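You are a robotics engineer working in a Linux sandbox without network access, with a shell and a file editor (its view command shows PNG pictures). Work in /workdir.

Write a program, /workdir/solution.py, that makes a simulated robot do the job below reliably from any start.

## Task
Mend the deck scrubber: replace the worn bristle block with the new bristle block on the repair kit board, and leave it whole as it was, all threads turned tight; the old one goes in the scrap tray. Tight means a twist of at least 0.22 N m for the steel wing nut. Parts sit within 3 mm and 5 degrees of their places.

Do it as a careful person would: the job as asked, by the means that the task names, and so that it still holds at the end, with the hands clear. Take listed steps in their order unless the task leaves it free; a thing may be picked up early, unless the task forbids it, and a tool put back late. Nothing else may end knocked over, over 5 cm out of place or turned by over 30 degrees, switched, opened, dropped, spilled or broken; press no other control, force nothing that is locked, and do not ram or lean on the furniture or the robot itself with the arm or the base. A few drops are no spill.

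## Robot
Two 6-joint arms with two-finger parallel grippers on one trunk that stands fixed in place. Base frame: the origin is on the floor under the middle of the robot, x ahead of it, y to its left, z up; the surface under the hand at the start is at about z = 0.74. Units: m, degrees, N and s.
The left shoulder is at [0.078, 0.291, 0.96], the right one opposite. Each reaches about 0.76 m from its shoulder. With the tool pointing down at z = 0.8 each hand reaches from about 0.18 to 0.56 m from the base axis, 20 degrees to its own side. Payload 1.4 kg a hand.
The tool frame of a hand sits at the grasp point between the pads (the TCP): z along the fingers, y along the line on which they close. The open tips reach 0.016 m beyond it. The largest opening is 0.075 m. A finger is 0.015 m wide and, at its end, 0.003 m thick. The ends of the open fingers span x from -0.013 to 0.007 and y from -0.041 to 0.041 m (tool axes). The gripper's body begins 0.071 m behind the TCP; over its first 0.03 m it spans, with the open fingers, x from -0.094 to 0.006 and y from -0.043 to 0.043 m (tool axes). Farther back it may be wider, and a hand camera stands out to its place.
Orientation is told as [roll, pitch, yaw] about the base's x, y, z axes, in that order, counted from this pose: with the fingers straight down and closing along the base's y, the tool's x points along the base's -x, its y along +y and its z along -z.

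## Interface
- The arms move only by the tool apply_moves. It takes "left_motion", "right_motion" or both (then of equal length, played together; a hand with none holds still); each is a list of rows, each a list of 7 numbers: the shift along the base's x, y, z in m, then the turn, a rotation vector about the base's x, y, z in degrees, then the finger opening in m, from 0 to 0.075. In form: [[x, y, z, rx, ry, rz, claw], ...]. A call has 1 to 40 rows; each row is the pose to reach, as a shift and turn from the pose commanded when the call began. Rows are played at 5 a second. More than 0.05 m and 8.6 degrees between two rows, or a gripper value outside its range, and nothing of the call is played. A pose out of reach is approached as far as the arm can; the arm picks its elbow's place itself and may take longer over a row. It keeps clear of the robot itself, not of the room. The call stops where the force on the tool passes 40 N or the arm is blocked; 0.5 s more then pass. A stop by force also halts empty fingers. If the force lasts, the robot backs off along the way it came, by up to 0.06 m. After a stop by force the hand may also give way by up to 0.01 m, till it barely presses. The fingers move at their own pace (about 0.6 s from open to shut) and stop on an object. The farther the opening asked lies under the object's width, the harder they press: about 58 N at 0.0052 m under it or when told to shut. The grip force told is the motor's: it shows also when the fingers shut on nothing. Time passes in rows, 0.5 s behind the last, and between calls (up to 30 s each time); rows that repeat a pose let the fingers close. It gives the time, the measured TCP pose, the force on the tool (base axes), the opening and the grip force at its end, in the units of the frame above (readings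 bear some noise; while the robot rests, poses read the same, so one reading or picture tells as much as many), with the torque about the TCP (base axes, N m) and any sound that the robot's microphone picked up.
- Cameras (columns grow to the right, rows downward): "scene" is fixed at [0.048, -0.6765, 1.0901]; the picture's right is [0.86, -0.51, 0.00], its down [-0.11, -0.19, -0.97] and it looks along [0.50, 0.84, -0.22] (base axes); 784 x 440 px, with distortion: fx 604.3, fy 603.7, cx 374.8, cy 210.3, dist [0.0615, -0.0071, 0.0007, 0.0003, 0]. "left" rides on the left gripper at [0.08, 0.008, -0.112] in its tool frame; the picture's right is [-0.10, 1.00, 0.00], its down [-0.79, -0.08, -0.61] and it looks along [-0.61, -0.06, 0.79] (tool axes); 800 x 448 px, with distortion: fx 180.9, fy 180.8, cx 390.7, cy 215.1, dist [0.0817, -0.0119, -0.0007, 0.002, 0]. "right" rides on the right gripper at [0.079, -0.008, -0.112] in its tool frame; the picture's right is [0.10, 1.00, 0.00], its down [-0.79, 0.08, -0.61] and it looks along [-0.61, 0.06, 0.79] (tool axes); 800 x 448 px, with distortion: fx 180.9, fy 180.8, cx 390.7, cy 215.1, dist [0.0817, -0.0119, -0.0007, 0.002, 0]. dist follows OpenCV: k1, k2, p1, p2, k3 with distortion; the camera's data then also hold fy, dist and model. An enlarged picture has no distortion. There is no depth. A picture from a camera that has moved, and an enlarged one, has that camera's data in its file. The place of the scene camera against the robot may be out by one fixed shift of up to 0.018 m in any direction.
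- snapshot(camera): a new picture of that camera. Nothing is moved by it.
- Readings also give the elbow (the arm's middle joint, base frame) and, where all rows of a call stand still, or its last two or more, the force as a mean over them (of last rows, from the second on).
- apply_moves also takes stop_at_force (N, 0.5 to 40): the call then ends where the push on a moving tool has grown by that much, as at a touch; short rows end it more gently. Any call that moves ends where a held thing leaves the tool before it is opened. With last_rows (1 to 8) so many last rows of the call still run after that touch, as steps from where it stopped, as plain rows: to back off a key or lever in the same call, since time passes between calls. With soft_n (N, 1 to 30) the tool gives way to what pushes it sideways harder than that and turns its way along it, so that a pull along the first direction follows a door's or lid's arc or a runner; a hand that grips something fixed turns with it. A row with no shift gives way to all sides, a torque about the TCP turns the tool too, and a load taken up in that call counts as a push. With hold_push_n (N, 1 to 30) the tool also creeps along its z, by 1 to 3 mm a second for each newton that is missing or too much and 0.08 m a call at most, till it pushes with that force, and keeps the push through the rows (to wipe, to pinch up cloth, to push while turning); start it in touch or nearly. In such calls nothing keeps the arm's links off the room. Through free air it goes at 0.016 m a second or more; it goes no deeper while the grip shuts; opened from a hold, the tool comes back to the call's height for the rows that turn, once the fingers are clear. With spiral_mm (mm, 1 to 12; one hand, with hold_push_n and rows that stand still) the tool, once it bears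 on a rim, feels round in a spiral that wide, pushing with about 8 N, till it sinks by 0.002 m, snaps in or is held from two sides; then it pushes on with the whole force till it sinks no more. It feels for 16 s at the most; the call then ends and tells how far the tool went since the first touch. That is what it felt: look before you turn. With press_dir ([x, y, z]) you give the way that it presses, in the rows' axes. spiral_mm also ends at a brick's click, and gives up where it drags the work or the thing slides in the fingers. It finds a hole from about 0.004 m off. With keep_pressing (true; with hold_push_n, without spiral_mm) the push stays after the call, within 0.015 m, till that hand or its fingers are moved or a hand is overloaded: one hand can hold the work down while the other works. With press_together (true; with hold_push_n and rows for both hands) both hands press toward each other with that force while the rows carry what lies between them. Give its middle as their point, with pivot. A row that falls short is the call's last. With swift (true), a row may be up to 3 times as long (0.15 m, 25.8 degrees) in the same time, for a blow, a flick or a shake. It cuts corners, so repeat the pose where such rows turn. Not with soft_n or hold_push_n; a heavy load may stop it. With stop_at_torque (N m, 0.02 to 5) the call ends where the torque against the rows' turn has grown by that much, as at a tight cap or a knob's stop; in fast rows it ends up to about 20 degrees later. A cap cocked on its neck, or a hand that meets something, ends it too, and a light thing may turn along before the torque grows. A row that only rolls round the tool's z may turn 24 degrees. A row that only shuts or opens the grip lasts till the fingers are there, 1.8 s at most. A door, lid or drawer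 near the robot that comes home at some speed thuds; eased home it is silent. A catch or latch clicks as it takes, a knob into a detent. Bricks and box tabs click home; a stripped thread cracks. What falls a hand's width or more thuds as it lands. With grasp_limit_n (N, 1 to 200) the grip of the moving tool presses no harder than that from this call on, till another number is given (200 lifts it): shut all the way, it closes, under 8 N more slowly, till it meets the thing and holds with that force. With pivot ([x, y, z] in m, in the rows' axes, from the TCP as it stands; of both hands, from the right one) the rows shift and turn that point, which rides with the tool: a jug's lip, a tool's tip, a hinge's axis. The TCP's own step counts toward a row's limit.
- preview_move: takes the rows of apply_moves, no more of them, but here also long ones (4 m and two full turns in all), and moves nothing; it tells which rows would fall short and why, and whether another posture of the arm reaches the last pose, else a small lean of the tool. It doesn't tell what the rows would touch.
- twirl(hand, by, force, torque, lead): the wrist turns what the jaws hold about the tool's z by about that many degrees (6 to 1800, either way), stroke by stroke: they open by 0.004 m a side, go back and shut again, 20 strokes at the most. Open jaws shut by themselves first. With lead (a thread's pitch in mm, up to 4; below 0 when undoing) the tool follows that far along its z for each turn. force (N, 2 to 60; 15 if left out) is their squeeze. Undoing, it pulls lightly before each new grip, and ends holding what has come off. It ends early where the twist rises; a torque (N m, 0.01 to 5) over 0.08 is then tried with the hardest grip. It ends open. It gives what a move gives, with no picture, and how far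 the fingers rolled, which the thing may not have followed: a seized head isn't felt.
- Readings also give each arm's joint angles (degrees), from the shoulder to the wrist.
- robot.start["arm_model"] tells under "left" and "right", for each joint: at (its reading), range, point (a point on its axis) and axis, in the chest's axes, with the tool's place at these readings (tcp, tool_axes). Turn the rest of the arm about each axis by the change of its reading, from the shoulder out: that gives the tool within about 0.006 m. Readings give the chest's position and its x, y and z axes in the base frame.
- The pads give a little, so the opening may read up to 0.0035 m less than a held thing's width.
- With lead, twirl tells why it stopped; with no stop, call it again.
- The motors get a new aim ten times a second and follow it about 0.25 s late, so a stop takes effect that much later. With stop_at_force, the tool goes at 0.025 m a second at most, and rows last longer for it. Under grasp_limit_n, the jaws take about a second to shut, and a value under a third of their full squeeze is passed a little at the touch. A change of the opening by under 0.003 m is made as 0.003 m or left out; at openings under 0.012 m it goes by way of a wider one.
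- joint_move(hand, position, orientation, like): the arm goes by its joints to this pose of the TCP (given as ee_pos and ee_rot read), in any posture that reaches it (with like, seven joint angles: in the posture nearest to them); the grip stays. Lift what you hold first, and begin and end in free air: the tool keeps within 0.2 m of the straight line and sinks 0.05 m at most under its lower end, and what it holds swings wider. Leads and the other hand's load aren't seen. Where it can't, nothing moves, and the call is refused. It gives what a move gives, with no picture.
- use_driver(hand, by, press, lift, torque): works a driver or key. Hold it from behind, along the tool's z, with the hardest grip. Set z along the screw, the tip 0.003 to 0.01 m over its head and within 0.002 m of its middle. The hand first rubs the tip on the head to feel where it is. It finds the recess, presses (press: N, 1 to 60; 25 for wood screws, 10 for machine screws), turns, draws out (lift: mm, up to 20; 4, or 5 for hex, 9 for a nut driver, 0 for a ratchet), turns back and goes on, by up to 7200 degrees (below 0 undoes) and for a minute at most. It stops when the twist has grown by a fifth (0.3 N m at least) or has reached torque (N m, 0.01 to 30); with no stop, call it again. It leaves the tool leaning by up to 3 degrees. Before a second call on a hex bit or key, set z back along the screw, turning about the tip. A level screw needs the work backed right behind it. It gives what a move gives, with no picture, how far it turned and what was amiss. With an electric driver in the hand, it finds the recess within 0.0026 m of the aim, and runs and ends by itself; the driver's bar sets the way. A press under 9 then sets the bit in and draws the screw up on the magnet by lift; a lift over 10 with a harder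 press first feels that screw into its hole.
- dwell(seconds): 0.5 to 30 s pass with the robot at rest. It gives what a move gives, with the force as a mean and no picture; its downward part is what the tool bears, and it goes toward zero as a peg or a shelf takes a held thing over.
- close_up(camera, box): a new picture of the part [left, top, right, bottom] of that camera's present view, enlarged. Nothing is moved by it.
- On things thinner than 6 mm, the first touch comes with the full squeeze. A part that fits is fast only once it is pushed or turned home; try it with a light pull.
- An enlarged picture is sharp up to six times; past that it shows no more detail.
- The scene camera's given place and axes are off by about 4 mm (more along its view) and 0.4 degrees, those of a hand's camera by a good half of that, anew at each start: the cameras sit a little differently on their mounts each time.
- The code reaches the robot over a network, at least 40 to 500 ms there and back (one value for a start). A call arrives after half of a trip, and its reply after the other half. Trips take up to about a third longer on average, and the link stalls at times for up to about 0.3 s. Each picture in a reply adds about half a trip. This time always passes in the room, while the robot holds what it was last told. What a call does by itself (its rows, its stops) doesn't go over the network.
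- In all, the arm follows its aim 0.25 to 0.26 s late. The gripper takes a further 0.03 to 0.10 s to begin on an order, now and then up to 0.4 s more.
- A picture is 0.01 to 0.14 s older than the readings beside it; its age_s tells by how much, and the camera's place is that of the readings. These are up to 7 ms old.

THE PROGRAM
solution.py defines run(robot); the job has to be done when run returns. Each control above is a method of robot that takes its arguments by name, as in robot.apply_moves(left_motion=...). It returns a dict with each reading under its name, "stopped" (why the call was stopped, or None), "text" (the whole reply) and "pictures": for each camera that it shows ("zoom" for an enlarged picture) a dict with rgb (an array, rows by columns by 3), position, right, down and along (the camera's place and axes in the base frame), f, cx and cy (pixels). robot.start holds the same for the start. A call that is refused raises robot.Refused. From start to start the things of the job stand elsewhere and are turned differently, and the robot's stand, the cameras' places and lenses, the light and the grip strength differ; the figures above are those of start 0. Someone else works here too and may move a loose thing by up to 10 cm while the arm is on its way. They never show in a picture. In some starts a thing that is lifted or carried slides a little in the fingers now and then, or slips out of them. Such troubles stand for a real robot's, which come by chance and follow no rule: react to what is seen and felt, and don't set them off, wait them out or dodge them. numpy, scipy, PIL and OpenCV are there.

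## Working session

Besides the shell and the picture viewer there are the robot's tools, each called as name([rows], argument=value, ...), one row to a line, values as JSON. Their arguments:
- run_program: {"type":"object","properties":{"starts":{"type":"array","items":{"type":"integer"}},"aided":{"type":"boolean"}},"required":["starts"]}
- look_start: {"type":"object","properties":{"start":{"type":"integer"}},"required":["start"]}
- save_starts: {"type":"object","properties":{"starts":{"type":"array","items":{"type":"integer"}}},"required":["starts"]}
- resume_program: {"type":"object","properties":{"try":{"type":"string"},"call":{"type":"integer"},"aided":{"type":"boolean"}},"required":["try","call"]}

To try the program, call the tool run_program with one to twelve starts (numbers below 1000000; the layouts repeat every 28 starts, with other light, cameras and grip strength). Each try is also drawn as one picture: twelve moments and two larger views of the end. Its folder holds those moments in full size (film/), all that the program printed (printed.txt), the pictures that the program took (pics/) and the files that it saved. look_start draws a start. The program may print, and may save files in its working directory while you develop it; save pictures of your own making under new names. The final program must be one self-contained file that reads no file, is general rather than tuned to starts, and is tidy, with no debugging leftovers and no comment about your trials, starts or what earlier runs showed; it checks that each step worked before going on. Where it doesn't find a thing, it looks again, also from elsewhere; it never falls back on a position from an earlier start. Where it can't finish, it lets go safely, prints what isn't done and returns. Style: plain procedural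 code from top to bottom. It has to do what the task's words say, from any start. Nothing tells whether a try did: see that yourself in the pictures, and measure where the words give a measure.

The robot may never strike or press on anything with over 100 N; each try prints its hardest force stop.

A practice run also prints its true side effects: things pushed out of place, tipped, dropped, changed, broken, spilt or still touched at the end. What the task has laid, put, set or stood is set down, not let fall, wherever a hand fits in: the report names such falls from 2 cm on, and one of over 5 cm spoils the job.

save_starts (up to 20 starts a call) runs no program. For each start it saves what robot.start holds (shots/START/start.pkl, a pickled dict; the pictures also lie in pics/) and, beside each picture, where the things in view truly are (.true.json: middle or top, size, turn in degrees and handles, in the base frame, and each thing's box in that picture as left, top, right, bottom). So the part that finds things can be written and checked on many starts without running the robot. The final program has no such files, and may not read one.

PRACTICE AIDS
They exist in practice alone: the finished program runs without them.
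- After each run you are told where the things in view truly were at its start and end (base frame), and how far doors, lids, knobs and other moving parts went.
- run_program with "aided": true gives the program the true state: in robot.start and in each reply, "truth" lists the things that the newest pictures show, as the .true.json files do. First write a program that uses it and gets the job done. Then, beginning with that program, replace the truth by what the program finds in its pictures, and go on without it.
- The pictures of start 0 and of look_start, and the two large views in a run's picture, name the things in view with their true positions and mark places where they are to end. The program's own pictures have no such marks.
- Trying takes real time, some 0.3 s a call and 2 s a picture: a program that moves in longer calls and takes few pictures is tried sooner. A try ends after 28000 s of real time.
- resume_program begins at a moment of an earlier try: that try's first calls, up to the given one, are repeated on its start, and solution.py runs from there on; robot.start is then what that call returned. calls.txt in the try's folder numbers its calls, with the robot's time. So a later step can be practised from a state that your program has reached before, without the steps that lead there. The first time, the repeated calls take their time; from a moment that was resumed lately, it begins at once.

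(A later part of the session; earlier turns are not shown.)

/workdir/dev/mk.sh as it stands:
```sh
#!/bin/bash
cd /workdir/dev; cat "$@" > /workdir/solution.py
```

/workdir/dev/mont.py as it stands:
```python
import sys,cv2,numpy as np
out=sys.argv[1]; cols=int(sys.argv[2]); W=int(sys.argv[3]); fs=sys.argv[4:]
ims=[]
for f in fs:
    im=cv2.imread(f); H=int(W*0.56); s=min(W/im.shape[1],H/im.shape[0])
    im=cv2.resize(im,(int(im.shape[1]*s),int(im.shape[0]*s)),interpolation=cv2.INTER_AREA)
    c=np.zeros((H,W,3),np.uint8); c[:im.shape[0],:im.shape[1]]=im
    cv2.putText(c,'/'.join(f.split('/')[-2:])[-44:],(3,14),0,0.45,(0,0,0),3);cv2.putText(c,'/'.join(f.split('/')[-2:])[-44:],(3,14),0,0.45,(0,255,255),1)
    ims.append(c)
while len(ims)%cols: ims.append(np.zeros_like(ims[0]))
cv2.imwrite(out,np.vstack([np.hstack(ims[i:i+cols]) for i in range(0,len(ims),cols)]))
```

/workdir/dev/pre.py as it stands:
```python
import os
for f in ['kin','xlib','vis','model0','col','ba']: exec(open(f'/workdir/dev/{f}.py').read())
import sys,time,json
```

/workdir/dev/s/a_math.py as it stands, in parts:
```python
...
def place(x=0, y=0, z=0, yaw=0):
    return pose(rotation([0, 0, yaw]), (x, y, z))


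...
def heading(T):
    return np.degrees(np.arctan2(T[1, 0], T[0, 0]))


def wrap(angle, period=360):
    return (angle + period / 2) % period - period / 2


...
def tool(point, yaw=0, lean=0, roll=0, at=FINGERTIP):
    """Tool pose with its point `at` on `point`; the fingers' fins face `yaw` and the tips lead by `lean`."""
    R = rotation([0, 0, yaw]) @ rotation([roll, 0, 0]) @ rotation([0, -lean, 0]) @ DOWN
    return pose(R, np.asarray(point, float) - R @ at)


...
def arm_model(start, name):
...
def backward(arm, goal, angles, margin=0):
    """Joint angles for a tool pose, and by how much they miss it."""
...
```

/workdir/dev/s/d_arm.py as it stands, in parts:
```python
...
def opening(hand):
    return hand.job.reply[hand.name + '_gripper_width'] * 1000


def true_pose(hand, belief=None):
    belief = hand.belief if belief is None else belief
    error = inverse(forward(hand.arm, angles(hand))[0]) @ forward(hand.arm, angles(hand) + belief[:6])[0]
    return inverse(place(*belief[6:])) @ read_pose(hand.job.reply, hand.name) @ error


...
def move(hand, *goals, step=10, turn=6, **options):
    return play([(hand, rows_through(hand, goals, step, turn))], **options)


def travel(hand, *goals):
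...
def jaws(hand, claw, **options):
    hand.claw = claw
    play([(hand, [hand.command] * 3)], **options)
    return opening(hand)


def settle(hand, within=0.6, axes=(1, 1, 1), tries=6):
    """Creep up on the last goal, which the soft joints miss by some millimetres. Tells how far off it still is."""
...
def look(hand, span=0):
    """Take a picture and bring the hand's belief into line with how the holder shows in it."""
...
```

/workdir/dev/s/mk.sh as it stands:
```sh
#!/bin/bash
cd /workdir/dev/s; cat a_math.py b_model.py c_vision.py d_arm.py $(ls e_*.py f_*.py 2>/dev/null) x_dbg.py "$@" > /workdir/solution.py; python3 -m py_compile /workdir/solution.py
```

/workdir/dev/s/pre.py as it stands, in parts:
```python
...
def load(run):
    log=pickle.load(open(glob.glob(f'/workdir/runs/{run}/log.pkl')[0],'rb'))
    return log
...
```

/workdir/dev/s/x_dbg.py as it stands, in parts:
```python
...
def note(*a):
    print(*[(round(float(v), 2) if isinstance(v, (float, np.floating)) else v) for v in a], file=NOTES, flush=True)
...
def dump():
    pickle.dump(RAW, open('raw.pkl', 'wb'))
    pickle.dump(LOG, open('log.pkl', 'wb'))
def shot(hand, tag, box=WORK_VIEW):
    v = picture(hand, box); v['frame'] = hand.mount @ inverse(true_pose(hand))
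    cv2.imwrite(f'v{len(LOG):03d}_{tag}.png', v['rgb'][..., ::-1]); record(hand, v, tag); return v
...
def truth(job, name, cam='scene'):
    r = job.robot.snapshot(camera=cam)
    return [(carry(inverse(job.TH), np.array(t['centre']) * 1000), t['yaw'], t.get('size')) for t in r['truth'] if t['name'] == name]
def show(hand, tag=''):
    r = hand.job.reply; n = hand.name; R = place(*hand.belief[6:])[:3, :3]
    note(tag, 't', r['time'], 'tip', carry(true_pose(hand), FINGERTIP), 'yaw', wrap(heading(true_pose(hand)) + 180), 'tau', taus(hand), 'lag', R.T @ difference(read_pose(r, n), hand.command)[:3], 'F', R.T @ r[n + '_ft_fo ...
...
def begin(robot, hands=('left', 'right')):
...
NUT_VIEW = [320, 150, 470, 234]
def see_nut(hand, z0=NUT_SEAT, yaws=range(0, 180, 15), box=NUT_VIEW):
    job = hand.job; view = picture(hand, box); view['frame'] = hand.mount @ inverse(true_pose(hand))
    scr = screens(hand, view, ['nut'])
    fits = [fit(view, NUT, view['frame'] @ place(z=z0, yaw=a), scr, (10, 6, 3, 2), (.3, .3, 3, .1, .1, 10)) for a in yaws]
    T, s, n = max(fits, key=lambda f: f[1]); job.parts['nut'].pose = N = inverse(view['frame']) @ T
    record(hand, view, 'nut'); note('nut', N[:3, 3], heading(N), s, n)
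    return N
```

View /workdir/start0/pics/000_scene.png

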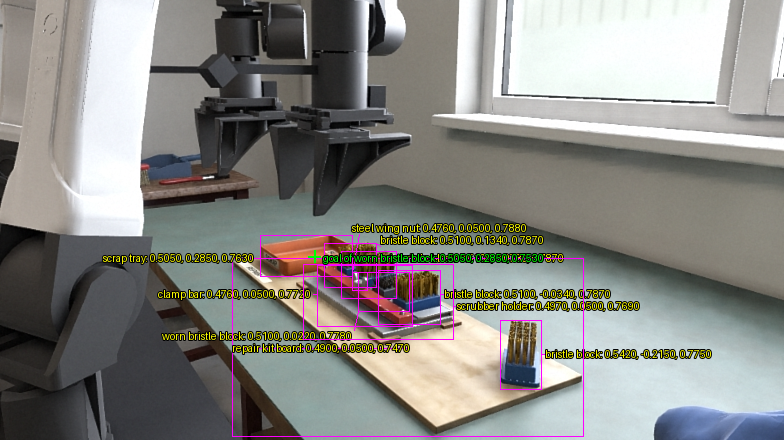

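```bash
cd /workdir; ls runs/018_start0 runs/018_start0/film; cat runs/018_start0/notes.txt | grep -v ^look | cut -c1-260 | head -80; cat dev/s/e7.py; cat shots/0/pics/*scene*.true.json | head -120
```

```text
runs/018_start0:
calls.txt
film
film.png
log.pkl
notes.txt
pics
printed.txt
raw.pkl
solution.py

runs/018_start0/film:
00_0s.png
01_24s.png
02_52s.png
03_75s.png
04_97s.png
05_122s.png
06_162s.png
07_201s.png
08_252s.png
09_313s.png
10_412s.png
11_505s.png
mount left [-3.32 -1.43  1.49  0.17  0.01 -0.15] 0.3
nut [ 0.27  0.1  29.57] 0.22 0.59 112
(array([ 0.,  0., 39.]), -90.0, [0.04, 0.017, 0.021])
grip t 32.6 tip [-0.3  14.   39.93] yaw -89.85 tau [-0.13  0.14  0.01 -0.04  0.02  0.03] lag [-0.37  0.   -0.15] F [ 0.5 -0.1 -0.3] M [0.04 0.07 0.05] w 2.6 58.2  
10:9/-0.12/2.6 20:19/-0.14/2.6 30:29/-0.09/2.6 40:39/-0.07/2.6 50:47/-0.49/2.9 60:55/-0.70/4.2 70:65/-0.70/5.8 80:74/-0.84/7.4 90:79/-1.72/8.0 100:99/-0.09/2.6 105:104/-0.05/2.6 110:109/-0.08/2.6 115:114/-0.08/2.6 120:119/-0.06/2.6 125:124/-0.10/2.6 130:129/-0
nut [ 0.25  0.04 30.21] -1.26 0.52 115
(array([ 0.,  1., 40.]), 89.0, [0.04, 0.017, 0.021])
grip t 83.4 tip [-0.07 13.7  41.29] yaw -91.13 tau [ 0.05 -2.14 -2.   -0.96 -0.05 -0.12] lag [-0.29  0.53 -1.93] F [ 3.06 -1.97  3.3 ] M [-0.12 -0.02  0.02] w 2.6 58.2  
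stopped in row 1 (left hand): the held thing left the tool; the commanded pose is now the measured one
10:9/-0.11/2.6 20:19/-0.11/2.6 30:29/-0.11/2.6 40:39/-0.11/2.6 45:44/-0.18/2.6 50:47/-0.44/2.9 55:51/-0.67/3.2 60:55/-0.68/3.8 70:66/-0.74/5.4 85:81/-0.56/7.7 100:97/-0.46/9.3 115:112/-0.21/10.2 125:123/-0.09/9.9 130:129/0.06/9.3 135:134/-0.02/0.0
nut [-0.01 -0.06 30.24] 36.79 0.6 64
(array([ 0.,  0., 40.]), 129.0, [0.04, 0.017, 0.021])
grip t 125.0 tip [-8.22 11.36 41.05] yaw -51.02 tau [ 0.12  1.46  2.28  1.6  -0.1   0.11] lag [-0.45 -0.71  0.41] F [-5.76  3.17 -1.  ] M [-0.04  0.02  0.  ] w 2.9 58.0  
stopped in row 1 (left hand): the held thing left the tool; the commanded pose is now the measured one
10:11/0.09/2.9 20:20/-0.09/2.9 30:30/-0.05/2.9 40:39/-0.10/2.9 45:44/-0.14/2.9 50:47/-0.43/3.2 55:51/-0.61/3.5 60:56/-0.79/4.2 70:66/-0.76/5.8 85:81/-0.63/8.3 100:97/-0.49/9.9 115:112/-0.23/10.6 125:123/-0.07/10.2 130:129/0.04/9.0 135:134/-0.03/9.0 140:140/-0.
nut [ 0.69  0.06 30.36] 37.79 0.54 90
(array([ 0.,  0., 40.]), 128.0, [0.04, 0.017, 0.021])
grip t 166.1 tip [-7.54 11.41 41.23] yaw -51.86 tau [-0.21  0.3   0.81  0.69 -0.02  0.04] lag [-1.38 -0.49 -0.98] F [-2.1   1.92  0.3 ] M [-0.08  0.05  0.  ] w 2.9 58.0  
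stopped in row 1 (left hand): the held thing left the tool; the commanded pose is now the measured one
10:11/0.09/2.9 20:20/-0.09/2.9 30:30/-0.06/2.9 40:40/-0.04/2.9 45:44/-0.21/2.9 50:48/-0.40/3.2 55:51/-0.65/3.5 60:56/-0.69/4.2 70:66/-0.67/5.8 85:81/-0.57/8.0 100:97/-0.42/9.6 115:113/-0.23/10.2 125:124/-0.04/9.6 130:130/-0.06/0.0
nut [ 0.04 -0.03 30.19] 34.22 0.59 62
(array([ 0.,  0., 40.]), 126.0, [0.04, 0.017, 0.021])
grip t 201.1 tip [-7.6  11.23 41.27] yaw -54.02 tau [-0.38  0.69  1.7   1.44  0.19  0.07] lag [-0.9   0.05 -0.73] F [-4.35  3.9   0.5 ] M [ 0.06 -0.01  0.01] w 2.9 57.8  
stopped in row 1 (left hand): the held thing left the tool; the commanded pose is now the measured one
10:11/0.07/2.6 20:20/-0.05/2.6 30:30/-0.05/2.6 40:39/-0.09/2.6 45:44/-0.22/2.6 50:47/-0.51/2.9 55:51/-0.70/3.2 60:55/-0.71/3.8 70:66/-0.67/5.8 85:81/-0.64/8.0 100:97/-0.45/9.6 115:113/-0.23/10.2 125:123/-0.04/9.9 130:129/0.04/9.3 135:135/-0.05/0.0
nut [ 0.16 -0.06 30.14] 36.8 0.57 65
(array([ 0., -1., 40.]), 129.0, [0.04, 0.017, 0.021])
grip t 240.3 tip [-7.84 10.64 41.26] yaw -51.0 tau [ 0.03 -1.07 -0.92 -0.28  0.01 -0.03] lag [-1.07 -0.26 -0.71] F [ 1.53 -1.11  2.1 ] M [ 0.1   0.13 -0.01] w 2.9 58.2  
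stopped in row 1 (left hand): the held thing left the tool; the commanded pose is now the measured one
10:11/0.06/2.9 20:20/-0.06/2.6 30:30/-0.06/2.6 40:39/-0.08/2.6 45:44/-0.23/2.6 50:47/-0.41/2.9 55:51/-0.70/3.5 60:55/-0.71/4.2 70:66/-0.69/5.8 85:81/-0.67/8.0 100:97/-0.46/9.9 115:113/-0.24/10.6 125:124/-0.03/9.9 130:129/0.05/9.6 135:135/-0.01/0.0
nut [ 0.13  0.07 30.32] 39.16 0.55 73
(array([ 0., -1., 40.]), 131.0, [0.04, 0.017, 0.021])
grip t 282.8 tip [-8.43  9.64 41.74] yaw -48.93 tau [ 0.22 -1.51 -1.81 -1.02 -0.09 -0.03] lag [-0.01  0.69  0.37] F [ 3.59 -3.07  2.  ] M [0.05 0.11 0.  ] w 2.6 58.0  
stopped in row 1 (left hand): the held thing left the tool; the commanded pose is now the measured one
10:11/0.07/2.6 20:20/-0.10/2.6 30:30/-0.06/2.6 40:40/-0.02/2.6 45:44/-0.23/2.6 50:47/-0.42/2.9 55:51/-0.67/3.2 60:56/-0.67/4.2 70:66/-0.75/5.8 85:81/-0.66/8.3 100:97/-0.47/9.9 115:113/-0.21/10.6 125:124/0.00/9.9 130:129/0.07/9.0 135:131/-0.04/0.0
nut [ 0.08 -0.07 30.06] 37.33 0.57 71
(array([ 0., -1., 40.]), 129.0, [0.04, 0.017, 0.021])
grip t 326.4 tip [-8.63 11.82 40.43] yaw -50.85 tau [ 0.14 -0.02  0.15  0.18 -0.08  0.02] lag [-0.37 -0.49 -0.24] F [-0.69  0.15  0.3 ] M [-0.02  0.03 -0.01] w 2.9 57.9  
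stopped in row 2 (left hand): the held thing left the tool; the commanded pose is now the measured one
10:11/0.08/2.9 20:20/-0.07/2.9 30:30/-0.10/2.9 40:39/-0.06/2.9 45:44/-0.16/2.9 50:48/-0.42/3.2 55:51/-0.62/3.5 60:56/-0.69/4.2 70:66/-0.75/5.8 85:81/-0.58/8.0 100:97/-0.35/9.0 115:113/-0.14/9.0 125:125/0.02/0.0
nut [ 0.03 -0.   30.24] 39.93 0.63 61
(array([ 0., -1., 40.]), 132.0, [0.04, 0.017, 0.021])
grip t 366.0 tip [-9.89 10.55 40.3 ] yaw -48.01 tau [ 0.43  0.01 -0.01  0.06 -0.12  0.04] lag [-0.07 -0.5   1.13] F [-0.18 -0.99  0.2 ] M [0.12 0.12 0.  ] w 2.9 57.8  
stopped in row 2 (left hand): the held thing left the tool; the commanded pose is now the measured one
10:11/0.05/2.9 20:20/-0.08/2.9 30:30/-0.08/2.9 40:40/-0.03/2.9 45:44/-0.19/2.9 50:48/-0.46/3.2 55:51/-0.68/3.5 60:56/-0.69/4.2 70:66/-0.69/6.1 85:81/-0.62/8.0 100:97/-0.47/9.6 115:113/-0.15/9.6 125:125/-0.01/0.0
nut [ 0.49 -0.16 30.19] 38.3 0.47 65
(array([ 0., -2., 40.]), 131.0, [0.04, 0.017, 0.021])
grip t 401.1 tip [-9.37 10.54 41.48] yaw -48.79 tau [ 0.2  -2.21 -2.73 -1.54 -0.12 -0.07] lag [ 0.54  0.3  -0.54] F [ 5.46 -4.36  2.9 ] M [ 0.02  0.17 -0.02] w 2.6 57.8  
stopped in row 1 (left hand): the held thing left the tool; the commanded pose is now the measured one
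10:11/0.04/2.6 20:20/-0.07/2.6 30:30/-0.07/2.6 40:40/-0.08/2.6 45:44/-0.20/2.6 50:47/-0.44/2.9 55:52/-0.62/3.2 60:56/-0.63/3.8 70:66/-0.64/5.8 85:81/-0.56/7.7 100:97/-0.43/9.0 115:113/-0.18/9.6 125:124/-0.03/9.0 130:130/0.01/0.0
nut [-0.01 -0.08 30.12] 35.88 0.64 67
(array([ 0., -2., 40.]), 128.0, [0.04, 0.017, 0.021])
grip t 438.9 tip [-8.75 11.32 40.58] yaw -52.02 tau [-0.13 -0.06  0.76  0.84  0.06  0.03] lag [ 0.6   0.12 -0.44] F [-2.62  2.23  1.3 ] M [-0.   -0.01 -0.01] w 2.9 58.0  
stopped in row 1 (left hand): the held thing left the tool; the commanded pose is now the measured one
10:11/0.12/2.9 20:20/-0.08/2.9 30:30/-0.08/2.9 40:40/-0.06/2.9 45:44/-0.18/2.9 50:47/-0.43/3.2 55:51/-0.61/3.5 60:56/-0.67/4.2 70:66/-0.71/5.8 85:81/-0.57/8.0 100:97/-0.41/9.0 115:113/-0.15/9.3 125:123/0.02/1.3 130:126/0.00/0.0
nut [ 0.11 -0.04 30.25] 40.02 0.62 60
(array([ 0., -2., 40.]), 132.0, [0.04, 0.017, 0.021])
grip t 479.9 tip [-8.17 10.36 41.35] yaw -47.82 tau [-0.1  -0.7  -0.77 -0.41 -0.06 -0.05] lag [-0.1  -0.24 -0.75] F [ 1.64 -0.84  1.  ] M [-0.06  0.09 -0.03] w 2.9 57.9  
stopped in row 1 (left hand): the held thing left the tool; the commanded pose is now the measured one
10:11/0.07/2.9 20:20/-0.10/2.9 30:30/-0.11/2.9 40:40/-0.09/2.9 45:44/-0.16/2.9 50:48/-0.45/3.2 55:51/-0.67/3.5 60:56/-0.70/4.2 70:66/-0.70/5.8 85:81/-0.64/8.3 100:97/-0.46/9.9 115:113/-0.24/10.6 125:124/-0.04/10.2 130:130/-0.07/0.0
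def run(robot):
    global VERBOSE
    job = begin(robot, ('left',)); L = job.left; VERBOSE = True
    travel(L, tool((-10, 0, 90), -90, 10)); look(L); jaws(L, 0)
    move(L, tool((-10, 0, 70), -90, 10)); look(L); note(settle(L)); look(L)
    for yaw, lean in ((-45, 10), (-20, 30), (0, 45), (30, 30), (-45, 30), (-90, 30), (-120, 10)):
        note(yaw, lean)
        travel(L, tool((-25, 0, 70), yaw, lean)); look(L); note(settle(L)); look(L); shot(L, 'nut', [330, 130, 460, 203])
    dump()
{"time_s": 0.0, "things": [{"name": "bristle block", "centre": [0.51, 0.134, 0.787], "size": [0.043, 0.08, 0.053], "yaw": -90.0, "tilt": 0, "foot_top_z": [0.761, 0.814], "box": [324, 243, 376, 287]}, {"name": "bristle block", "centre": [0.51, 0.078, 0.787], "size": [0.043, 0.08, 0.053], "yaw": -90.0, "tilt": 0, "foot_top_z": [0.761, 0.814], "box": [341, 251, 396, 298]}, {"name": "bristle block", "centre": [0.542, -0.215, 0.775], "size": [0.043, 0.08, 0.053], "yaw": 134.0, "tilt": 0, "foot_top_z": [0.749, 0.802], "box": [500, 320, 541, 389]}, {"name": "bristle block", "centre": [0.51, -0.034, 0.787], "size": [0.043, 0.08, 0.053], "yaw": -90.0, "tilt": 0, "foot_top_z": [0.761, 0.814], "box": [378, 270, 440, 324]}, {"name": "clamp bar", "centre": [0.476, 0.05, 0.772], "size": [0.244, 0.022, 0.011], "yaw": -90.0, "tilt": 0, "foot_top_z": [0.766, 0.778], "box": [317, 265, 412, 326]}, {"name": "steel wing nut", "centre": [0.476, 0.05, 0.788], "size": [0.04, 0.017, 0.021], "yaw": -90.0, "tilt": 0, "foot_top_z": [0.777, 0.798], "box": [352, 272, 367, 290]}, {"name": "worn bristle block", "centre": [0.51, 0.022, 0.778], "size": [0.043, 0.08, 0.035], "yaw": -90.0, "tilt": 0, "foot_top_z": [0.761, 0.796], "box": [358, 272, 409, 311]}, {"name": "scrap", "top": [0.505, 0.285, 0.753], "size": [0.114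, 0.144], "yaw": -90.0}, {"name": "scrubber holder", "centre": [0.497, 0.05, 0.769], "size": [0.244, 0.115, 0.04], "yaw": -90.0, "tilt": 0, "foot_top_z": [0.749, 0.789], "box": [303, 264, 453, 339]}, {"name": "repair kit board", "centre": [0.49, 0.05, 0.747], "size": [0.62, 0.21, 0.015], "yaw": -90.0, "tilt": 0, "foot_top_z": [0.74, 0.755], "box": [232, 258, 583, 436]}, {"name": "scrap tray", "centre": [0.505, 0.285, 0.763], "size": [0.12, 0.15, 0.028], "yaw": -90.0, "tilt": 0, "foot_top_z": [0.749, 0.777], "box": [260, 235, 352, 276]}]}
```

```bash
cd /workdir; ls runs/019_start0 runs/019_start0/pics | head -70; cat runs/019_start0/notes.txt | grep -v ^look | cut -c1-300; python3 dev/mont.py /tmp/m.png 2 800 $(ls runs/019_start0/v*.png | head -4)
```

```text
runs/019_start0:
calls.txt
film
film.png
log.pkl
notes.txt
pics
printed.txt
raw.pkl
solution.py
v005_grip.png
v006_end.png
v009_grip.png
v010_end.png
v013_grip.png
v014_end.png

runs/019_start0/pics:
000_left.json
000_left.png
000_right.json
000_right.png
000_scene.json
000_scene.png
005_zoom.json
005_zoom.png
007_zoom.json
007_zoom.png
008_zoom.json
008_zoom.png
011_zoom.json
011_zoom.png
014_zoom.json
014_zoom.png
017_zoom.json
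017_zoom.png
018_left.json
018_left.png
030_zoom.json
030_zoom.png
050_zoom.json
050_zoom.png
057_zoom.json
057_zoom.png
065_zoom.json
065_zoom.png
066_left.json
066_left.png
076_zoom.json
076_zoom.png
090_zoom.json
090_zoom.png
096_zoom.json
096_zoom.png
104_zoom.json
104_zoom.png
105_left.json
105_left.png
117_zoom.json
117_zoom.png
135_zoom.json
135_zoom.png
140_left.json
140_left.png
mount left [-3.13 -1.54  1.94  0.16  0.   -0.13] 0.32
(array([ 0.,  0., 39.]), -90.0, [0.04, 0.017, 0.021])
down t 27.4 tip [-2.33  0.58 36.67] yaw -84.26 tau [ 0.04 -9.11 -4.42 -0.13 -0.15  0.17] lag [ 7.52 -1.84 -9.52] F [-4.02  1.43 20.5 ] M [ 0.33 -0.61  0.31] w 21.1 0.0  
grip t 28.5 tip [-1.72  4.73 39.13] yaw -84.05 tau [-0.63 -2.19 -1.27 -0.13 -0.01 -0.05] lag [0. 0. 0.] F [0.68 1.31 4.9 ] M [-0.06  0.09 -0.07] w 2.6 57.6 stopped in row 1 (left hand): the force on the tool passed its limit at 40 N (the readings are from after the stop); the commanded pose is now t
stopped in row 1 (left hand): the held thing left the tool; the commanded pose is now the measured one
-70:-70/-0.12/2.6 -60:-60/-0.12/2.6 -50:-50/-0.11/2.6 -46:-47/-0.21/2.6 -42:-44/-0.42/2.9 -38:-41/-0.57/3.2 -34:-38/-0.75/3.5 -30:-33/-0.72/4.2 -26:-30/-0.69/4.8 -22:-26/-0.82/5.4 -18:-23/-0.83/5.8 -14:-19/-0.82/6.7 -10:-15/-0.78/7.0 -6:-10/-0.64/7.7 -2:-4/-0.05/0.0 0:-4/-0.01/0.0
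(array([-5.,  0., 42.]), -73.0, [0.04, 0.017, 0.021])
down t 73.1 tip [ 0.38 -0.31 37.22] yaw -73.27 tau [-0.09  0.42  1.08  0.76  0.01  0.11] lag [1.44 1.25 0.75] F [-2.68  1.68  0.2 ] M [-0.    0.03  0.  ] w 22.1 0.0  
grip t 74.7 tip [ 1.89 -0.36 36.8 ] yaw -73.26 tau [-0.18 -0.66 -1.16 -0.67  0.01 -0.08] lag [0.14 1.29 1.15] F [ 2.85 -1.07  0.6 ] M [-0.    0.09 -0.02] w 15.4 58.2  
stopped in row 1 (left hand): the held thing left the tool; the commanded pose is now the measured one
-70:-70/-0.07/15.4 -60:-60/-0.06/2.6 -50:-50/-0.11/2.6 -46:-47/-0.23/2.9 -42:-43/-0.44/2.9 -38:-40/-0.41/3.2 -34:-36/-0.53/3.5 -30:-32/-0.50/3.8 -26:-28/-0.56/4.2 -22:-24/-0.53/4.5 -18:-18/0.03/0.0
(array([-6., -1., 42.]), -53.0, [0.04, 0.017, 0.021])
down t 111.8 tip [ 1.01 -0.97 37.83] yaw -53.01 tau [-0.13  0.13  0.87  0.63  0.   -0.01] lag [ 0.45  1.35 -0.47] F [-2.46  1.82  0.7 ] M [-0.03 -0.01 -0.06] w 22.1 0.0  
grip t 113.4 tip [-1.14 -0.03 38.27] yaw -52.34 tau [ 0.22 -0.64  1.02  1.1  -0.35  0.23] lag [ 2.57  0.51 -0.87] F [-4.77  2.15  3.5 ] M [-0.15  0.22 -0.01] w 2.9 58.5  
stopped in row 2 (left hand): the held thing left the tool; the commanded pose is now the measured one
-50:-50/-0.11/2.9 -46:-46/-0.29/2.9 -42:-43/-0.46/2.9 -38:-40/-0.64/3.2 -34:-37/-0.82/3.8 -30:-34/-0.75/4.2 -26:-30/-0.77/5.1 -22:-26/-0.84/5.8 -18:-22/-0.86/6.4 -14:-17/-0.79/7.0 -10:-13/-0.81/7.7 -6:-9/-0.75/8.3 -2:-5/-0.63/8.6 0:-2/-0.56/8.6 15:9/0.00/0.0
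(array([-6., -1., 42.]), -52.0, [0.04, 0.017, 0.021])
```

View /tmp/m.png

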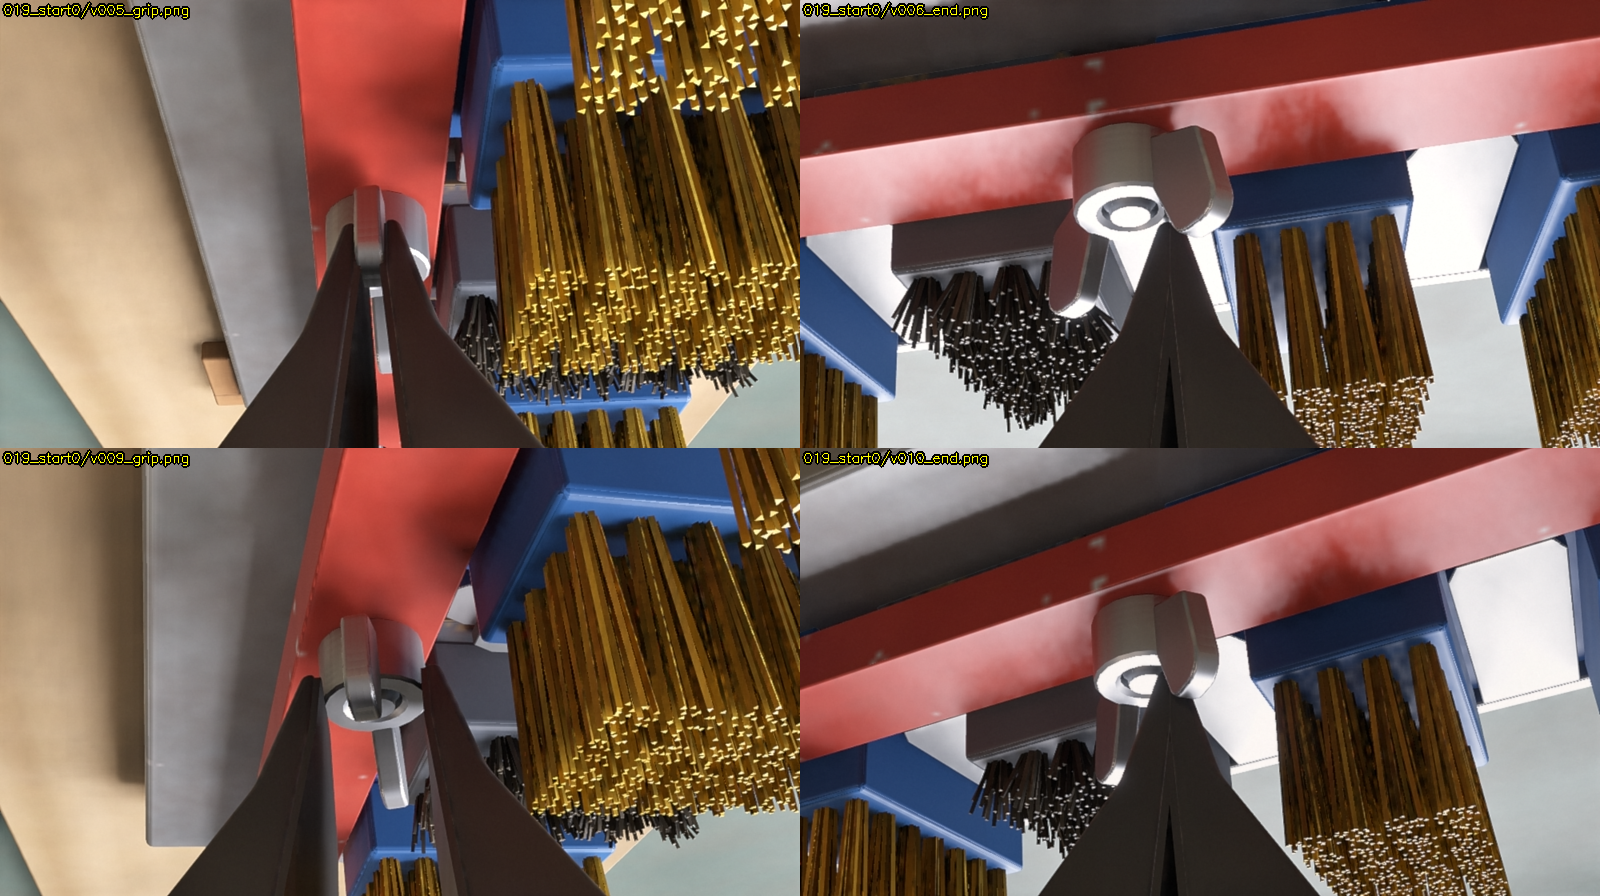

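```bash
cd /workdir/dev/s; cat > t4.py <<'EOF'
exec(open('/workdir/dev/s/pre.py').read())
for st,hold in ((0,(476,50,749,0)),(3,(443,18,749,45))):
    s=pickle.load(open(f'/workdir/shots/{st}/start.pkl','rb'))
    for name in ('left','right'):
        arm=arm_model(s,name)
        if st==0: print(arm.limits.tolist())
        print('start',st,name)
        for lean in (-35,-25,-15,0,10,25,45):
            row=''
            for yaw in range(-180,180,10):
                G=place(*hold)@tool((0,0,40),yaw,lean)
                best=min((backward(arm,G,arm.rest+np.array([0,0,0,0,0,d]),2) for d in (-90,0,90)),key=lambda r:r[1])
                row+='#' if best[1]<1 else '.'
                if yaw in(-100,-10,80): row+='|'
            print('%4d'%lean,row)
EOF
python3 t4.py
```

```text
[[-148.0, 173.0], [-88.0, 118.0], [2.0, 175.0], [-88.0, 88.0], [2.0, 178.0], [-118.0, 118.0]]
start 0 left
 -35 ...####..|.........|......###|#........
 -25 ...####..|.........|.....####|#........
 -15 ...#####.|.........|.....####|#........
   0 ...######|#########|#########|.........
  10 ....#####|#########|#########|.........
  25 ....#####|#########|########.|.........
  45 ......###|#########|#######..|.........
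[[-148.0, 173.0], [-88.0, 118.0], [2.0, 175.0], [-88.0, 88.0], [2.0, 178.0], [-118.0, 118.0]]
start 0 right
 -35 .........|.##......|.........|......##.
 -25 .........|.##......|.........|......##.
 -15 .........|.##......|.........|......##.
   0 .........|.##......|.........|.......#.
  10 .........|.........|.........|.........
  25 .........|......###|#########|###......
  45 .........|......###|#########|###......
start 3 left
 -35 ##.......|.........|.####....|.......##
 -25 ###......|.........|#####....|.......##
 -15 ####.....|........#|#####....|.......##
   0 #########|#########|####.....|.......##
  10 #########|#########|####.....|........#
  25 #########|#########|###......|........#
  45 .########|#########|##.......|.........
start 3 right
 -35 .....####|.........|.........|####.....
 -25 .....####|#........|........#|####.....
 -15 .....####|#........|........#|###......
   0 ......###|#####....|....#####|###......
  10 ......###|#########|#########|###......
  25 .......##|#########|#########|##.......
  45 .........|#########|#########|.........
```

```bash
cd /workdir/dev/s; cat > e9.py <<'EOF'
def run(robot):
    job = begin(robot, ('left',)); L = job.left
    mz = lambda: job.reply['left_moment'][2]
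    def sweep(G, angles):
        out = []
        for a in angles:
            move(L, G(a)); out.append('%d:%.0f/%.2f/%.1f' % (a, wrap(heading(true_pose(L)) + 180), mz(), opening(L)))
            if job.reply['stopped']: note(job.reply['stopped'][:80]); break
        note(' '.join(out)); return a
    HUB = lambda z, a: place(yaw=a) @ tool((-2, 0, z), 0, 40, at=(6.3, 0, 16))
    WING = lambda z, a: place(yaw=a) @ tool((-14, 0, z), 0, 8)
    travel(L, WING(80, -90)); look(L)
    for k in range(14):
        t = truth(job, 'steel wing nut', 'left')[0]; note(k, t, truth(job, 'repair kit board', 'left')); zn = t[0][2] - 10.5; w = wrap(t[1] - 25, 180) + 25
        job.parts['nut'].pose = place(z=zn, yaw=w + 90)
        if w > 35:
            a0 = w - 180
            jaws(L, 11); travel(L, WING(80, a0)); move(L, WING(zn + 30, a0)); look(L); settle(L, 1); look(L); see_nut(L, zn)
            move(L, WING(zn + 12, a0), step=4); settle(L, 1, tries=3); jaws(L, 0); show(L, 'wing')
            a = sweep(lambda a: WING(zn + 12, a), list(np.linspace(a0, -56, 4)[1:]))
            jaws(L, 11); move(L, WING(zn + 50, a))
        else:
            a0 = w
            jaws(L, 22); travel(L, HUB(80, a0)); look(L); move(L, HUB(zn + 24, a0)); look(L); settle(L, 1); look(L)
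            move(L, HUB(zn + 2, a0), step=4); settle(L, 1, tries=2); show(L, 'down'); 
            if k < 4: shot(L, 'down', NUT_VIEW)
            jaws(L, 0); show(L, 'hub')
            a = sweep(lambda a: HUB(zn + 2, a), [a for a in list(range(-50, -10, 4)) + [0, 15, 30, 35, 40, 45, 50, 55, 60] if a > a0])
            if k < 4: shot(L, 'end', NUT_VIEW)
            jaws(L, 22); move(L, HUB(zn + 50, a))
    note(truth(job, 'steel wing nut', 'left')[0])
    dump()
EOF
./mk.sh e9.py
```

```text
(no output)
```

run_program(starts=[0], aided=true)

```text
start 0: the program ran to its end; ended at 420 s after 365 calls; force stops 1, the hardest at 42 N; side effects: none; picture: runs/020_start0/film.png
truly, at the start (base frame, m): bristle block middle [0.51, 0.134, 0.787], turned -90.0 degrees; bristle block middle [0.51, 0.078, 0.787], turned -90.0 degrees; bristle block middle [0.542, -0.215, 0.775], turned 134.0 degrees; bristle block middle [0.51, -0.034, 0.787], turned -90.0 degrees; clamp bar middle [0.476, 0.05, 0.772], turned -90.0 degrees; steel wing nut middle [0.476, 0.05, 0.788], turned -90.0 degrees; worn bristle block middle [0.51, 0.022, 0.778], turned -90.0 degrees; scrap top [0.505, 0.285, 0.753], turned -90.0 degrees; scrubber holder middle [0.497, 0.05, 0.769], turned -90.0 degrees; repair kit board middle [0.49, 0.05, 0.747], turned -90.0 degrees; scrap tray middle [0.505, 0.285, 0.763], turned -90.0 degrees
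truly, at the end (base frame, m): bristle block middle [0.511, 0.134, 0.787], turned -90.0 degrees; bristle block middle [0.508, 0.078, 0.787], turned -88.0 degrees; bristle block middle [0.543, -0.215, 0.775], turned 134.0 degrees; bristle block middle [0.511, -0.033, 0.787], turned -90.0 degrees; clamp bar middle [0.477, 0.05, 0.772], turned -90.0 degrees; steel wing nut middle [0.477, 0.05, 0.79], turned 61.0 degrees; worn bristle block middle [0.511, 0.022, 0.778], turned -90.0 degrees; scrap top [0.505, 0.285, 0.753], turned -90.0 degrees; scrubber holder middle [0.499, 0.05, 0.769], turned -90.0 degrees; repair kit board middle [0.491, 0.05, 0.747], turned -90.0 degrees; scrap tray middle [0.505, 0.285, 0.763], turned -90.0 degrees; blue work t-shirt middle [0.457, -0.553, 0.784], its own corners (two of the hem, then the upper outer ends) [[0.466, -0.647, 0.743], [0.439, -0.543, 0.742], [0.586, -0.634, 0.752], [0.398, -0.622, 0.741]], the middle of its top edge [0.49, -0.443, 0.745], 12% lying open
```

```bash
cd /workdir; cat runs/020_start0/notes.txt | grep -v ^look | cut -c1-420
```

```text
mount left [-2.66 -1.41  1.48  0.17  0.01 -0.14] 0.31
0 (array([ 0.,  0., 39.]), -90.0, [0.04, 0.017, 0.021]) [(array([14.,  0., -2.]), -90.0, [0.62, 0.21, 0.015])]
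nut [ 0.25 -0.01 29.5 ] 0.28 0.52 118
wing t 26.1 tip [ 0.15 14.22 40.54] yaw -89.95 tau [ 0.01 -1.58 -1.11 -0.27  0.06 -0.09] lag [ 0.21 -0.58 -1.4 ] F [ 1.2 -0.6  3.1] M [ 0.02  0.04 -0.04] w 2.9 57.6  
-78:-80/-0.15/2.6 -67:-68/-0.08/2.6 -56:-57/-0.09/2.6
1 (array([ 0.,  0., 39.]), -57.0, [0.04, 0.017, 0.021]) [(array([14.,  0., -2.]), -90.0, [0.62, 0.21, 0.015])]
down t 47.2 tip [ 0.6  -2.43 33.81] yaw -56.81 tau [-0.03 -0.45  0.99  0.75 -0.1   0.07] lag [ 1.91 -0.18 -0.29] F [-4.14  2.44  2.7 ] M [ 0.04 -0.02  0.  ] w 21.8 0.0  
hub t 49.2 tip [ 1.03 -1.95 33.64] yaw -56.71 tau [-0.49 -1.8  -1.09 -0.32  0.12 -0.04] lag [ 1.52 -0.68 -0.09] F [0.18 1.   4.2 ] M [0.14 0.01 0.03] w 15.4 58.7  
-50:-51/-0.13/15.4 -46:-47/-0.23/15.4 -42:-44/-0.33/15.4 -38:-40/-0.28/15.4 -34:-36/-0.28/15.4 -30:-32/-0.26/15.4 -26:-28/-0.29/15.4 -22:-25/-0.47/15.7 -18:-22/-0.70/15.7 -14:-17/-0.39/15.7 0:-1/-0.06/15.7 15:14/-0.10/15.7 30:29/-0.12/15.7 35:34/-0.09/15.7 40:39/-0.09/15.7 45:44/-0.09/15.7 50:49/-0.07/15.7 55:54/-0.08/15.7 60:59/-0.14/15.7
2 (array([ 0., -1., 39.]), 37.0, [0.04, 0.017, 0.021]) [(array([14.,  0., -2.]), -90.0, [0.62, 0.21, 0.015])]
RESYNC [ 13.08  17.42   4.49 -27.7  -29.81 139.47] time: 76.9
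left_ee_pos: [0.4748, 0.0463, 0.8403]
left_ee_rot: [-5.8, -37.8, 76.0]
left_ft_force: [4.5, -4.0, -1.2]
left_moment: [0.06, 0.0, -0.03]
left_gripper_width: 0.0106
left_finger_force: 0.0
left_joint angles: [39.4, 64.6, 0.0, 39.9, 87.7, 126.4, 117.4]
left_elbow: [0.2601, 0.136, 1.073]
left 
nut [-0.02 -0.01 29.44] 125.64 0.48 66
wing t 92.2 tip [14.39 10.54 60.92] yaw 78.77 tau [ 1.85 -2.81 -2.71 -1.56 -0.04  0.2 ] lag [ 32.4   39.8  -69.86] F [ 4.14 -6.57  4.  ] M [ 0.1   0.   -0.05] w 0.0 44.8  
-114:79/-0.02/0.0 -85:79/0.01/0.0 -56:80/0.00/0.0
3 (array([ 0.,  0., 39.]), 36.0, [0.04, 0.017, 0.021]) [(array([14.,  0., -2.]), -90.0, [0.62, 0.21, 0.015])]
RESYNC [  5.67  36.5  -69.06  27.42   3.51 -36.03] time: 106.5
left_ee_pos: [0.4859, 0.0241, 0.9149]
left_ee_rot: [20.5, -27.0, -112.3]
left_ft_force: [-5.9, 2.7, -1.1]
left_moment: [0.01, -0.04, 0.09]
left_gripper_width: 0.0109
left_finger_force: 0.1
left_joint angles: [30.4, 33.0, 0.0, 80.2, 40.8, 68.2, -71.9]
left_elbow: [0.201, 0.2168, 1.181]
ri
nut [ 0.16 -0.3  30.63] 123.67 0.64 51
wing t 122.7 tip [ 9.09  8.5  41.11] yaw -142.6 tau [-0.46 -0.41  0.35  0.54  0.04  0.35] lag [ 5.11 -0.75  0.02] F [-2.51  1.89  1.4 ] M [-0.14 -0.18  0.25] w 2.9 57.8  
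-114:-119/-0.72/3.5 -85:-86/-0.13/2.6 -56:-57/-0.03/2.6
4 (array([ 0.,  0., 40.]), 123.0, [0.04, 0.017, 0.021]) [(array([14.,  0., -2.]), -90.0, [0.62, 0.21, 0.015])]
down t 143.9 tip [ 1.21 -2.34 34.46] yaw -57.27 tau [ 0.44  0.18  0.93  0.57 -0.19  0.09] lag [ 1.18 -0.55  1.73] F [-3.    0.68  0.7 ] M [0.02 0.   0.  ] w 21.8 0.1  
hub t 145.5 tip [ 1.07 -2.83 34.58] yaw -56.97 tau [-0.37 -1.5  -1.21 -0.47  0.13 -0.07] lag [ 1.27 -0.15  1.63] F [1.1  0.21 3.1 ] M [0.13 0.01 0.02] w 15.4 58.2  
-50:-51/-0.12/15.4 -46:-47/-0.12/15.4 -42:-44/-0.29/15.4 -38:-40/-0.25/15.4 -34:-36/-0.32/15.4 -30:-32/-0.26/15.4 -26:-28/-0.33/15.4 -22:-25/-0.43/15.4 -18:-20/-0.22/15.7 -14:-15/-0.20/15.7 0:-2/-0.10/15.7 15:13/-0.06/15.7 30:28/-0.10/15.7 35:33/-0.08/15.7 40:38/-0.11/15.7 45:43/-0.05/15.7 50:48/-0.08/15.7 55:53/-0.08/15.7 60:58/-0.15/15.7
5 (array([ 0.,  0., 40.]), -142.0, [0.04, 0.017, 0.021]) [(array([14.,  0., -2.]), -90.0, [0.62, 0.21, 0.015])]
RESYNC [ 11.    18.31  -0.2  -28.17 -30.36 139.77] time: 172.4
left_ee_pos: [0.4795, 0.0432, 0.8424]
left_ee_rot: [-7.5, -37.8, 76.8]
left_ft_force: [-7.5, 5.9, 0.0]
left_moment: [0.0, -0.02, -0.04]
left_gripper_width: 0.0106
left_finger_force: 0.0
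left_joint angles: [39.6, 64.8, 0.0, 39.0, 87.2, 127.0, 117.5]
left_elbow: [0.2603, 0.1349, 1.0722]
le
nut [ 0.32 -0.06 30.31] 126.03 0.45 71
wing t 187.8 tip [17.52 14.47 64.35] yaw 79.06 tau [ 0.91 -0.97 -0.24  0.37 -0.13 -0.07] lag [ 14.25  39.17 -79.73] F [-2.2  -0.91  2.5 ] M [ 0.07 -0.01  0.01] w 0.0 44.0  
-113:79/0.02/0.0 -84:79/-0.03/0.0 -56:80/0.06/0.0
6 (array([ 0.,  0., 40.]), -144.0, [0.04, 0.017, 0.021]) [(array([14.,  0., -2.]), -90.0, [0.62, 0.21, 0.015])]
RESYNC [  5.04  -8.87 -17.41 -24.55 -23.2  135.72] time: 197.8
left_ee_pos: [0.4892, 0.0619, 0.8604]
left_ee_rot: [-7.3, -33.1, 81.4]
left_ft_force: [0.8, -0.5, -2.1]
left_moment: [-0.06, 0.01, -0.02]
left_gripper_width: 0.0109
left_finger_force: 0.0
left_joint angles: [35.7, 61.9, 0.0, 39.2, 88.0, 122.7, 117.6]
left_elbow: [0.265, 0.1523, 1.084]
le
nut [ 0.  -0.  29.5] -0.0 0.0 0
wing t 212.7 tip [21.07 30.2  95.91] yaw 81.91 tau [ 0.29  0.45  0.33  0.13 -0.08 -0.04] lag [ -69.69  -88.44 -186.2 ] F [-0.67 -0.36 -0.8 ] M [ 0.08 -0.    0.  ] w 0.0 44.0  
-114:82/-0.03/0.0 -85:83/-0.03/0.0 -56:83/0.03/0.0
7 (array([ 0.,  0., 40.]), -144.0, [0.04, 0.017, 0.021]) [(array([14.,  0., -2.]), -90.0, [0.62, 0.21, 0.015])]
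RESYNC [ -54.01  -37.65 -173.59   25.79    2.52  -58.87] time: 226.2
left_ee_pos: [0.4944, 0.0644, 1.0369]
left_ee_rot: [11.9, -27.2, -87.2]
left_ft_force: [-7.3, 2.3, -3.2]
left_moment: [0.02, -0.05, 0.03]
left_gripper_width: 0.0109
left_finger_force: 0.2
left_joint angles: [26.9, 38.9, 0.0, 40.6, 75.8, 73.3, -53.7]
left_elbow: [0.2262, 0.2159, 1.1651]
r
nut [-0.16  0.37 31.85] 125.97 0.62 59
wing t 241.1 tip [ 9.3   8.16 40.52] yaw -142.72 tau [ 0.62 -1.18 -1.73 -1.43 -0.18 -0.02] lag [5.4  0.72 1.51] F [ 3.34 -3.2   0.3 ] M [-0.06 -0.37  0.23] w 2.9 57.5  
-114:-120/-0.89/3.8 -85:-86/-0.09/2.6 -56:-57/-0.10/2.6
8 (array([ 1.,  1., 40.]), -56.0, [0.04, 0.017, 0.021]) [(array([14.,  0., -2.]), -90.0, [0.62, 0.21, 0.015])]
down t 261.2 tip [ 2.09 -1.6  35.85] yaw -56.16 tau [ 0.07 -1.12 -0.78 -0.27 -0.05  0.02] lag [-0.03  0.1  -0.87] F [ 0.14 -0.28  2.5 ] M [0.07 0.04 0.03] w 21.8 0.0  
hub t 262.8 tip [ 1.   -2.41 35.37] yaw -55.88 tau [ 0.27 -0.65  0.5   0.45 -0.13  0.05] lag [ 0.95  1.04 -0.37] F [-3.33  0.76  2.7 ] M [ 0.1  -0.01  0.01] w 15.4 57.9  
-50:-51/-0.08/15.4 -46:-47/-0.14/15.4 -42:-43/-0.13/15.4 -38:-39/-0.10/15.4 -34:-35/-0.15/15.4 -30:-31/-0.12/15.4 -26:-27/-0.03/15.4 -22:-23/-0.16/15.4 -18:-19/-0.12/15.4 -14:-15/-0.10/15.4 0:-1/-0.12/15.4 15:13/-0.06/15.4 30:29/-0.09/15.4 35:34/-0.03/15.4 40:38/-0.11/15.4 45:43/-0.14/15.4 50:48/-0.11/15.4 55:53/-0.01/15.4 60:58/-0.05/15.4
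9 (array([ 1.,  1., 41.]), 59.0, [0.04, 0.017, 0.021]) [(array([14.,  0., -2.]), -90.0, [0.62, 0.21, 0.015])]
RESYNC [-64.55 -49.53  14.87 -21.36 -41.44 160.56] time: 289.7
left_ee_pos: [0.4762, 0.0413, 0.8448]
left_ee_rot: [-6.1, -38.5, 73.6]
left_ft_force: [-0.3, 0.2, 0.3]
left_moment: [0.03, -0.04, -0.07]
left_gripper_width: 0.0115
left_finger_force: 0.0
left_joint angles: [40.0, 64.5, 0.0, 39.2, 87.3, 127.5, 115.2]
left_elbow: [0.258, 0.1339, 1.074]
lef
nut [ 0.17 -0.05 31.36] 147.72 0.61 71
wing t 305.1 tip [ 9.8   7.1  62.32] yaw 77.38 tau [ 0.37 -0.24 -0.78 -0.84 -0.07  0.13] lag [-36.63 -13.42 -72.35] F [ 3.   -2.13 -0.5 ] M [-0.02  0.04  0.01] w 0.0 39.6  
-99:80/0.03/0.0 -77:80/0.06/0.0 -56:81/0.07/0.0
10 (array([ 1.,  1., 41.]), 59.0, [0.04, 0.017, 0.021]) [(array([15.,  0., -2.]), -90.0, [0.62, 0.21, 0.015])]
RESYNC [-73.24 -82.83  -4.99 -18.96 -31.13 155.79] time: 315.1
left_ee_pos: [0.493, 0.069, 0.8593]
left_ee_rot: [-8.3, -33.1, 82.8]
left_ft_force: [3.7, -4.1, -0.7]
left_moment: [-0.07, 0.02, 0.01]
left_gripper_width: 0.0109
left_finger_force: 0.1
left_joint angles: [34.9, 60.2, 0.0, 42.8, 85.4, 123.1, 117.7]
left_elbow: [0.2639, 0.1569, 1.091]
left
nut [ 0.  -0.  30.5] -0.0 0.0 0
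wing t 330.1 tip [26.89 36.44 77.75] yaw 84.91 tau [ 0.16 -0.59 -1.18 -1.07  0.08  0.21] lag [-106.07 -133.6  -132.18] F [ 4.06 -1.8   0.1 ] M [ 0.02 -0.03  0.02] w 0.0 44.2  
-99:88/0.02/0.0 -77:89/0.01/0.0 -56:89/-0.05/0.0
11 (array([ 1.,  1., 41.]), 59.0, [0.04, 0.017, 0.021]) [(array([15.,  0., -2.]), -90.0, [0.62, 0.21, 0.015])]
RESYNC [ -98.84 -107.33  -19.98  -18.54  -23.01  150.1 ] time: 340.4
left_ee_pos: [0.5164, 0.0971, 0.8741]
left_ee_rot: [-11.3, -27.4, 90.2]
left_ft_force: [-2.7, 1.0, -0.9]
left_moment: [0.02, -0.05, 0.0]
left_gripper_width: 0.0109
left_finger_force: 0.1
left_joint angles: [29.4, 56.0, 0.0, 46.5, 80.9, 119.3, 117.7]
left_elbow: [0.268, 0.1831, 1.1078]
le
nut [ 0.  -0.  30.5] -0.0 0.0 0
wing t 355.5 tip [46.18 56.68 90.5 ] yaw 90.32 tau [-0.06  0.9   1.38  1.08 -0.04 -0.18] lag [-189.36 -235.53 -188.96] F [-4.3   1.38 -0.9 ] M [ 0.04 -0.02  0.  ] w 0.0 44.8  
-99:90/0.02/0.0 -77:92/0.03/0.0 -56:92/0.00/0.0
12 (array([ 1.,  1., 41.]), 59.0, [0.04, 0.017, 0.021]) [(array([15.,  0., -2.]), -90.0, [0.62, 0.21, 0.015])]
RESYNC [-107.15 -130.58  -41.49  -16.88  -18.53  147.09] time: 365.2
left_ee_pos: [0.5254, 0.1162, 0.8909]
left_ee_rot: [-11.3, -23.9, 93.7]
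left_ft_force: [-2.6, 0.7, -1.9]
left_moment: [0.03, -0.04, 0.01]
left_gripper_width: 0.0109
left_finger_force: 0.1
left_joint angles: [26.0, 54.1, 0.0, 45.8, 81.8, 116.3, 117.6]
left_elbow: [0.2701, 0.198, 1.1148]
l
nut [ 0.  -0.  30.5] 0.0 0.0 0
wing t 380.6 tip [ 52.31  72.17 105.64] yaw 93.14 tau [ 0.44  0.64  0.34  0.01 -0.16 -0.03] lag [-223.32 -316.39 -251.68] F [-0.09 -0.92 -1.3 ] M [0.05 0.03 0.01] w 0.0 45.1  
-99:93/0.00/0.0 -77:95/-0.01/0.0 -56:95/0.04/0.0
13 (array([ 1.,  1., 41.]), 59.0, [0.04, 0.017, 0.021]) [(array([15.,  0., -2.]), -90.0, [0.62, 0.21, 0.015])]
RESYNC [-154.21 -179.72 -145.37   22.28   15.75 -135.98] time: 392.2
left_ee_pos: [0.5729, 0.1644, 0.9932]
left_ee_rot: [-3.4, -28.0, 18.7]
left_ft_force: [2.2, -0.8, 0.7]
left_moment: [0.01, 0.03, 0.07]
left_gripper_width: 0.0109
left_finger_force: 0.1
left_joint angles: [16.3, 56.1, 0.0, 19.2, 79.3, 102.7, 31.3]
left_elbow: [0.2891, 0.233, 1.107]
left h
nut [ 0.27 -0.19 30.54] 149.33 0.56 64
wing t 411.4 tip [15.06 20.24 64.76] yaw -120.53 tau [ 0.13 -5.22 -1.8   1.1   0.33  0.21] lag [-3.83  1.76 -0.4 ] F [-4.6   1.47 12.6 ] M [ 0.06 -0.    0.02] w 0.0 44.3  
-99:-100/0.02/0.0 -77:-79/-0.11/0.0 -56:-59/-0.04/0.0
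(array([ 1.,  0., 41.]), 61.0, [0.04, 0.017, 0.021])
```

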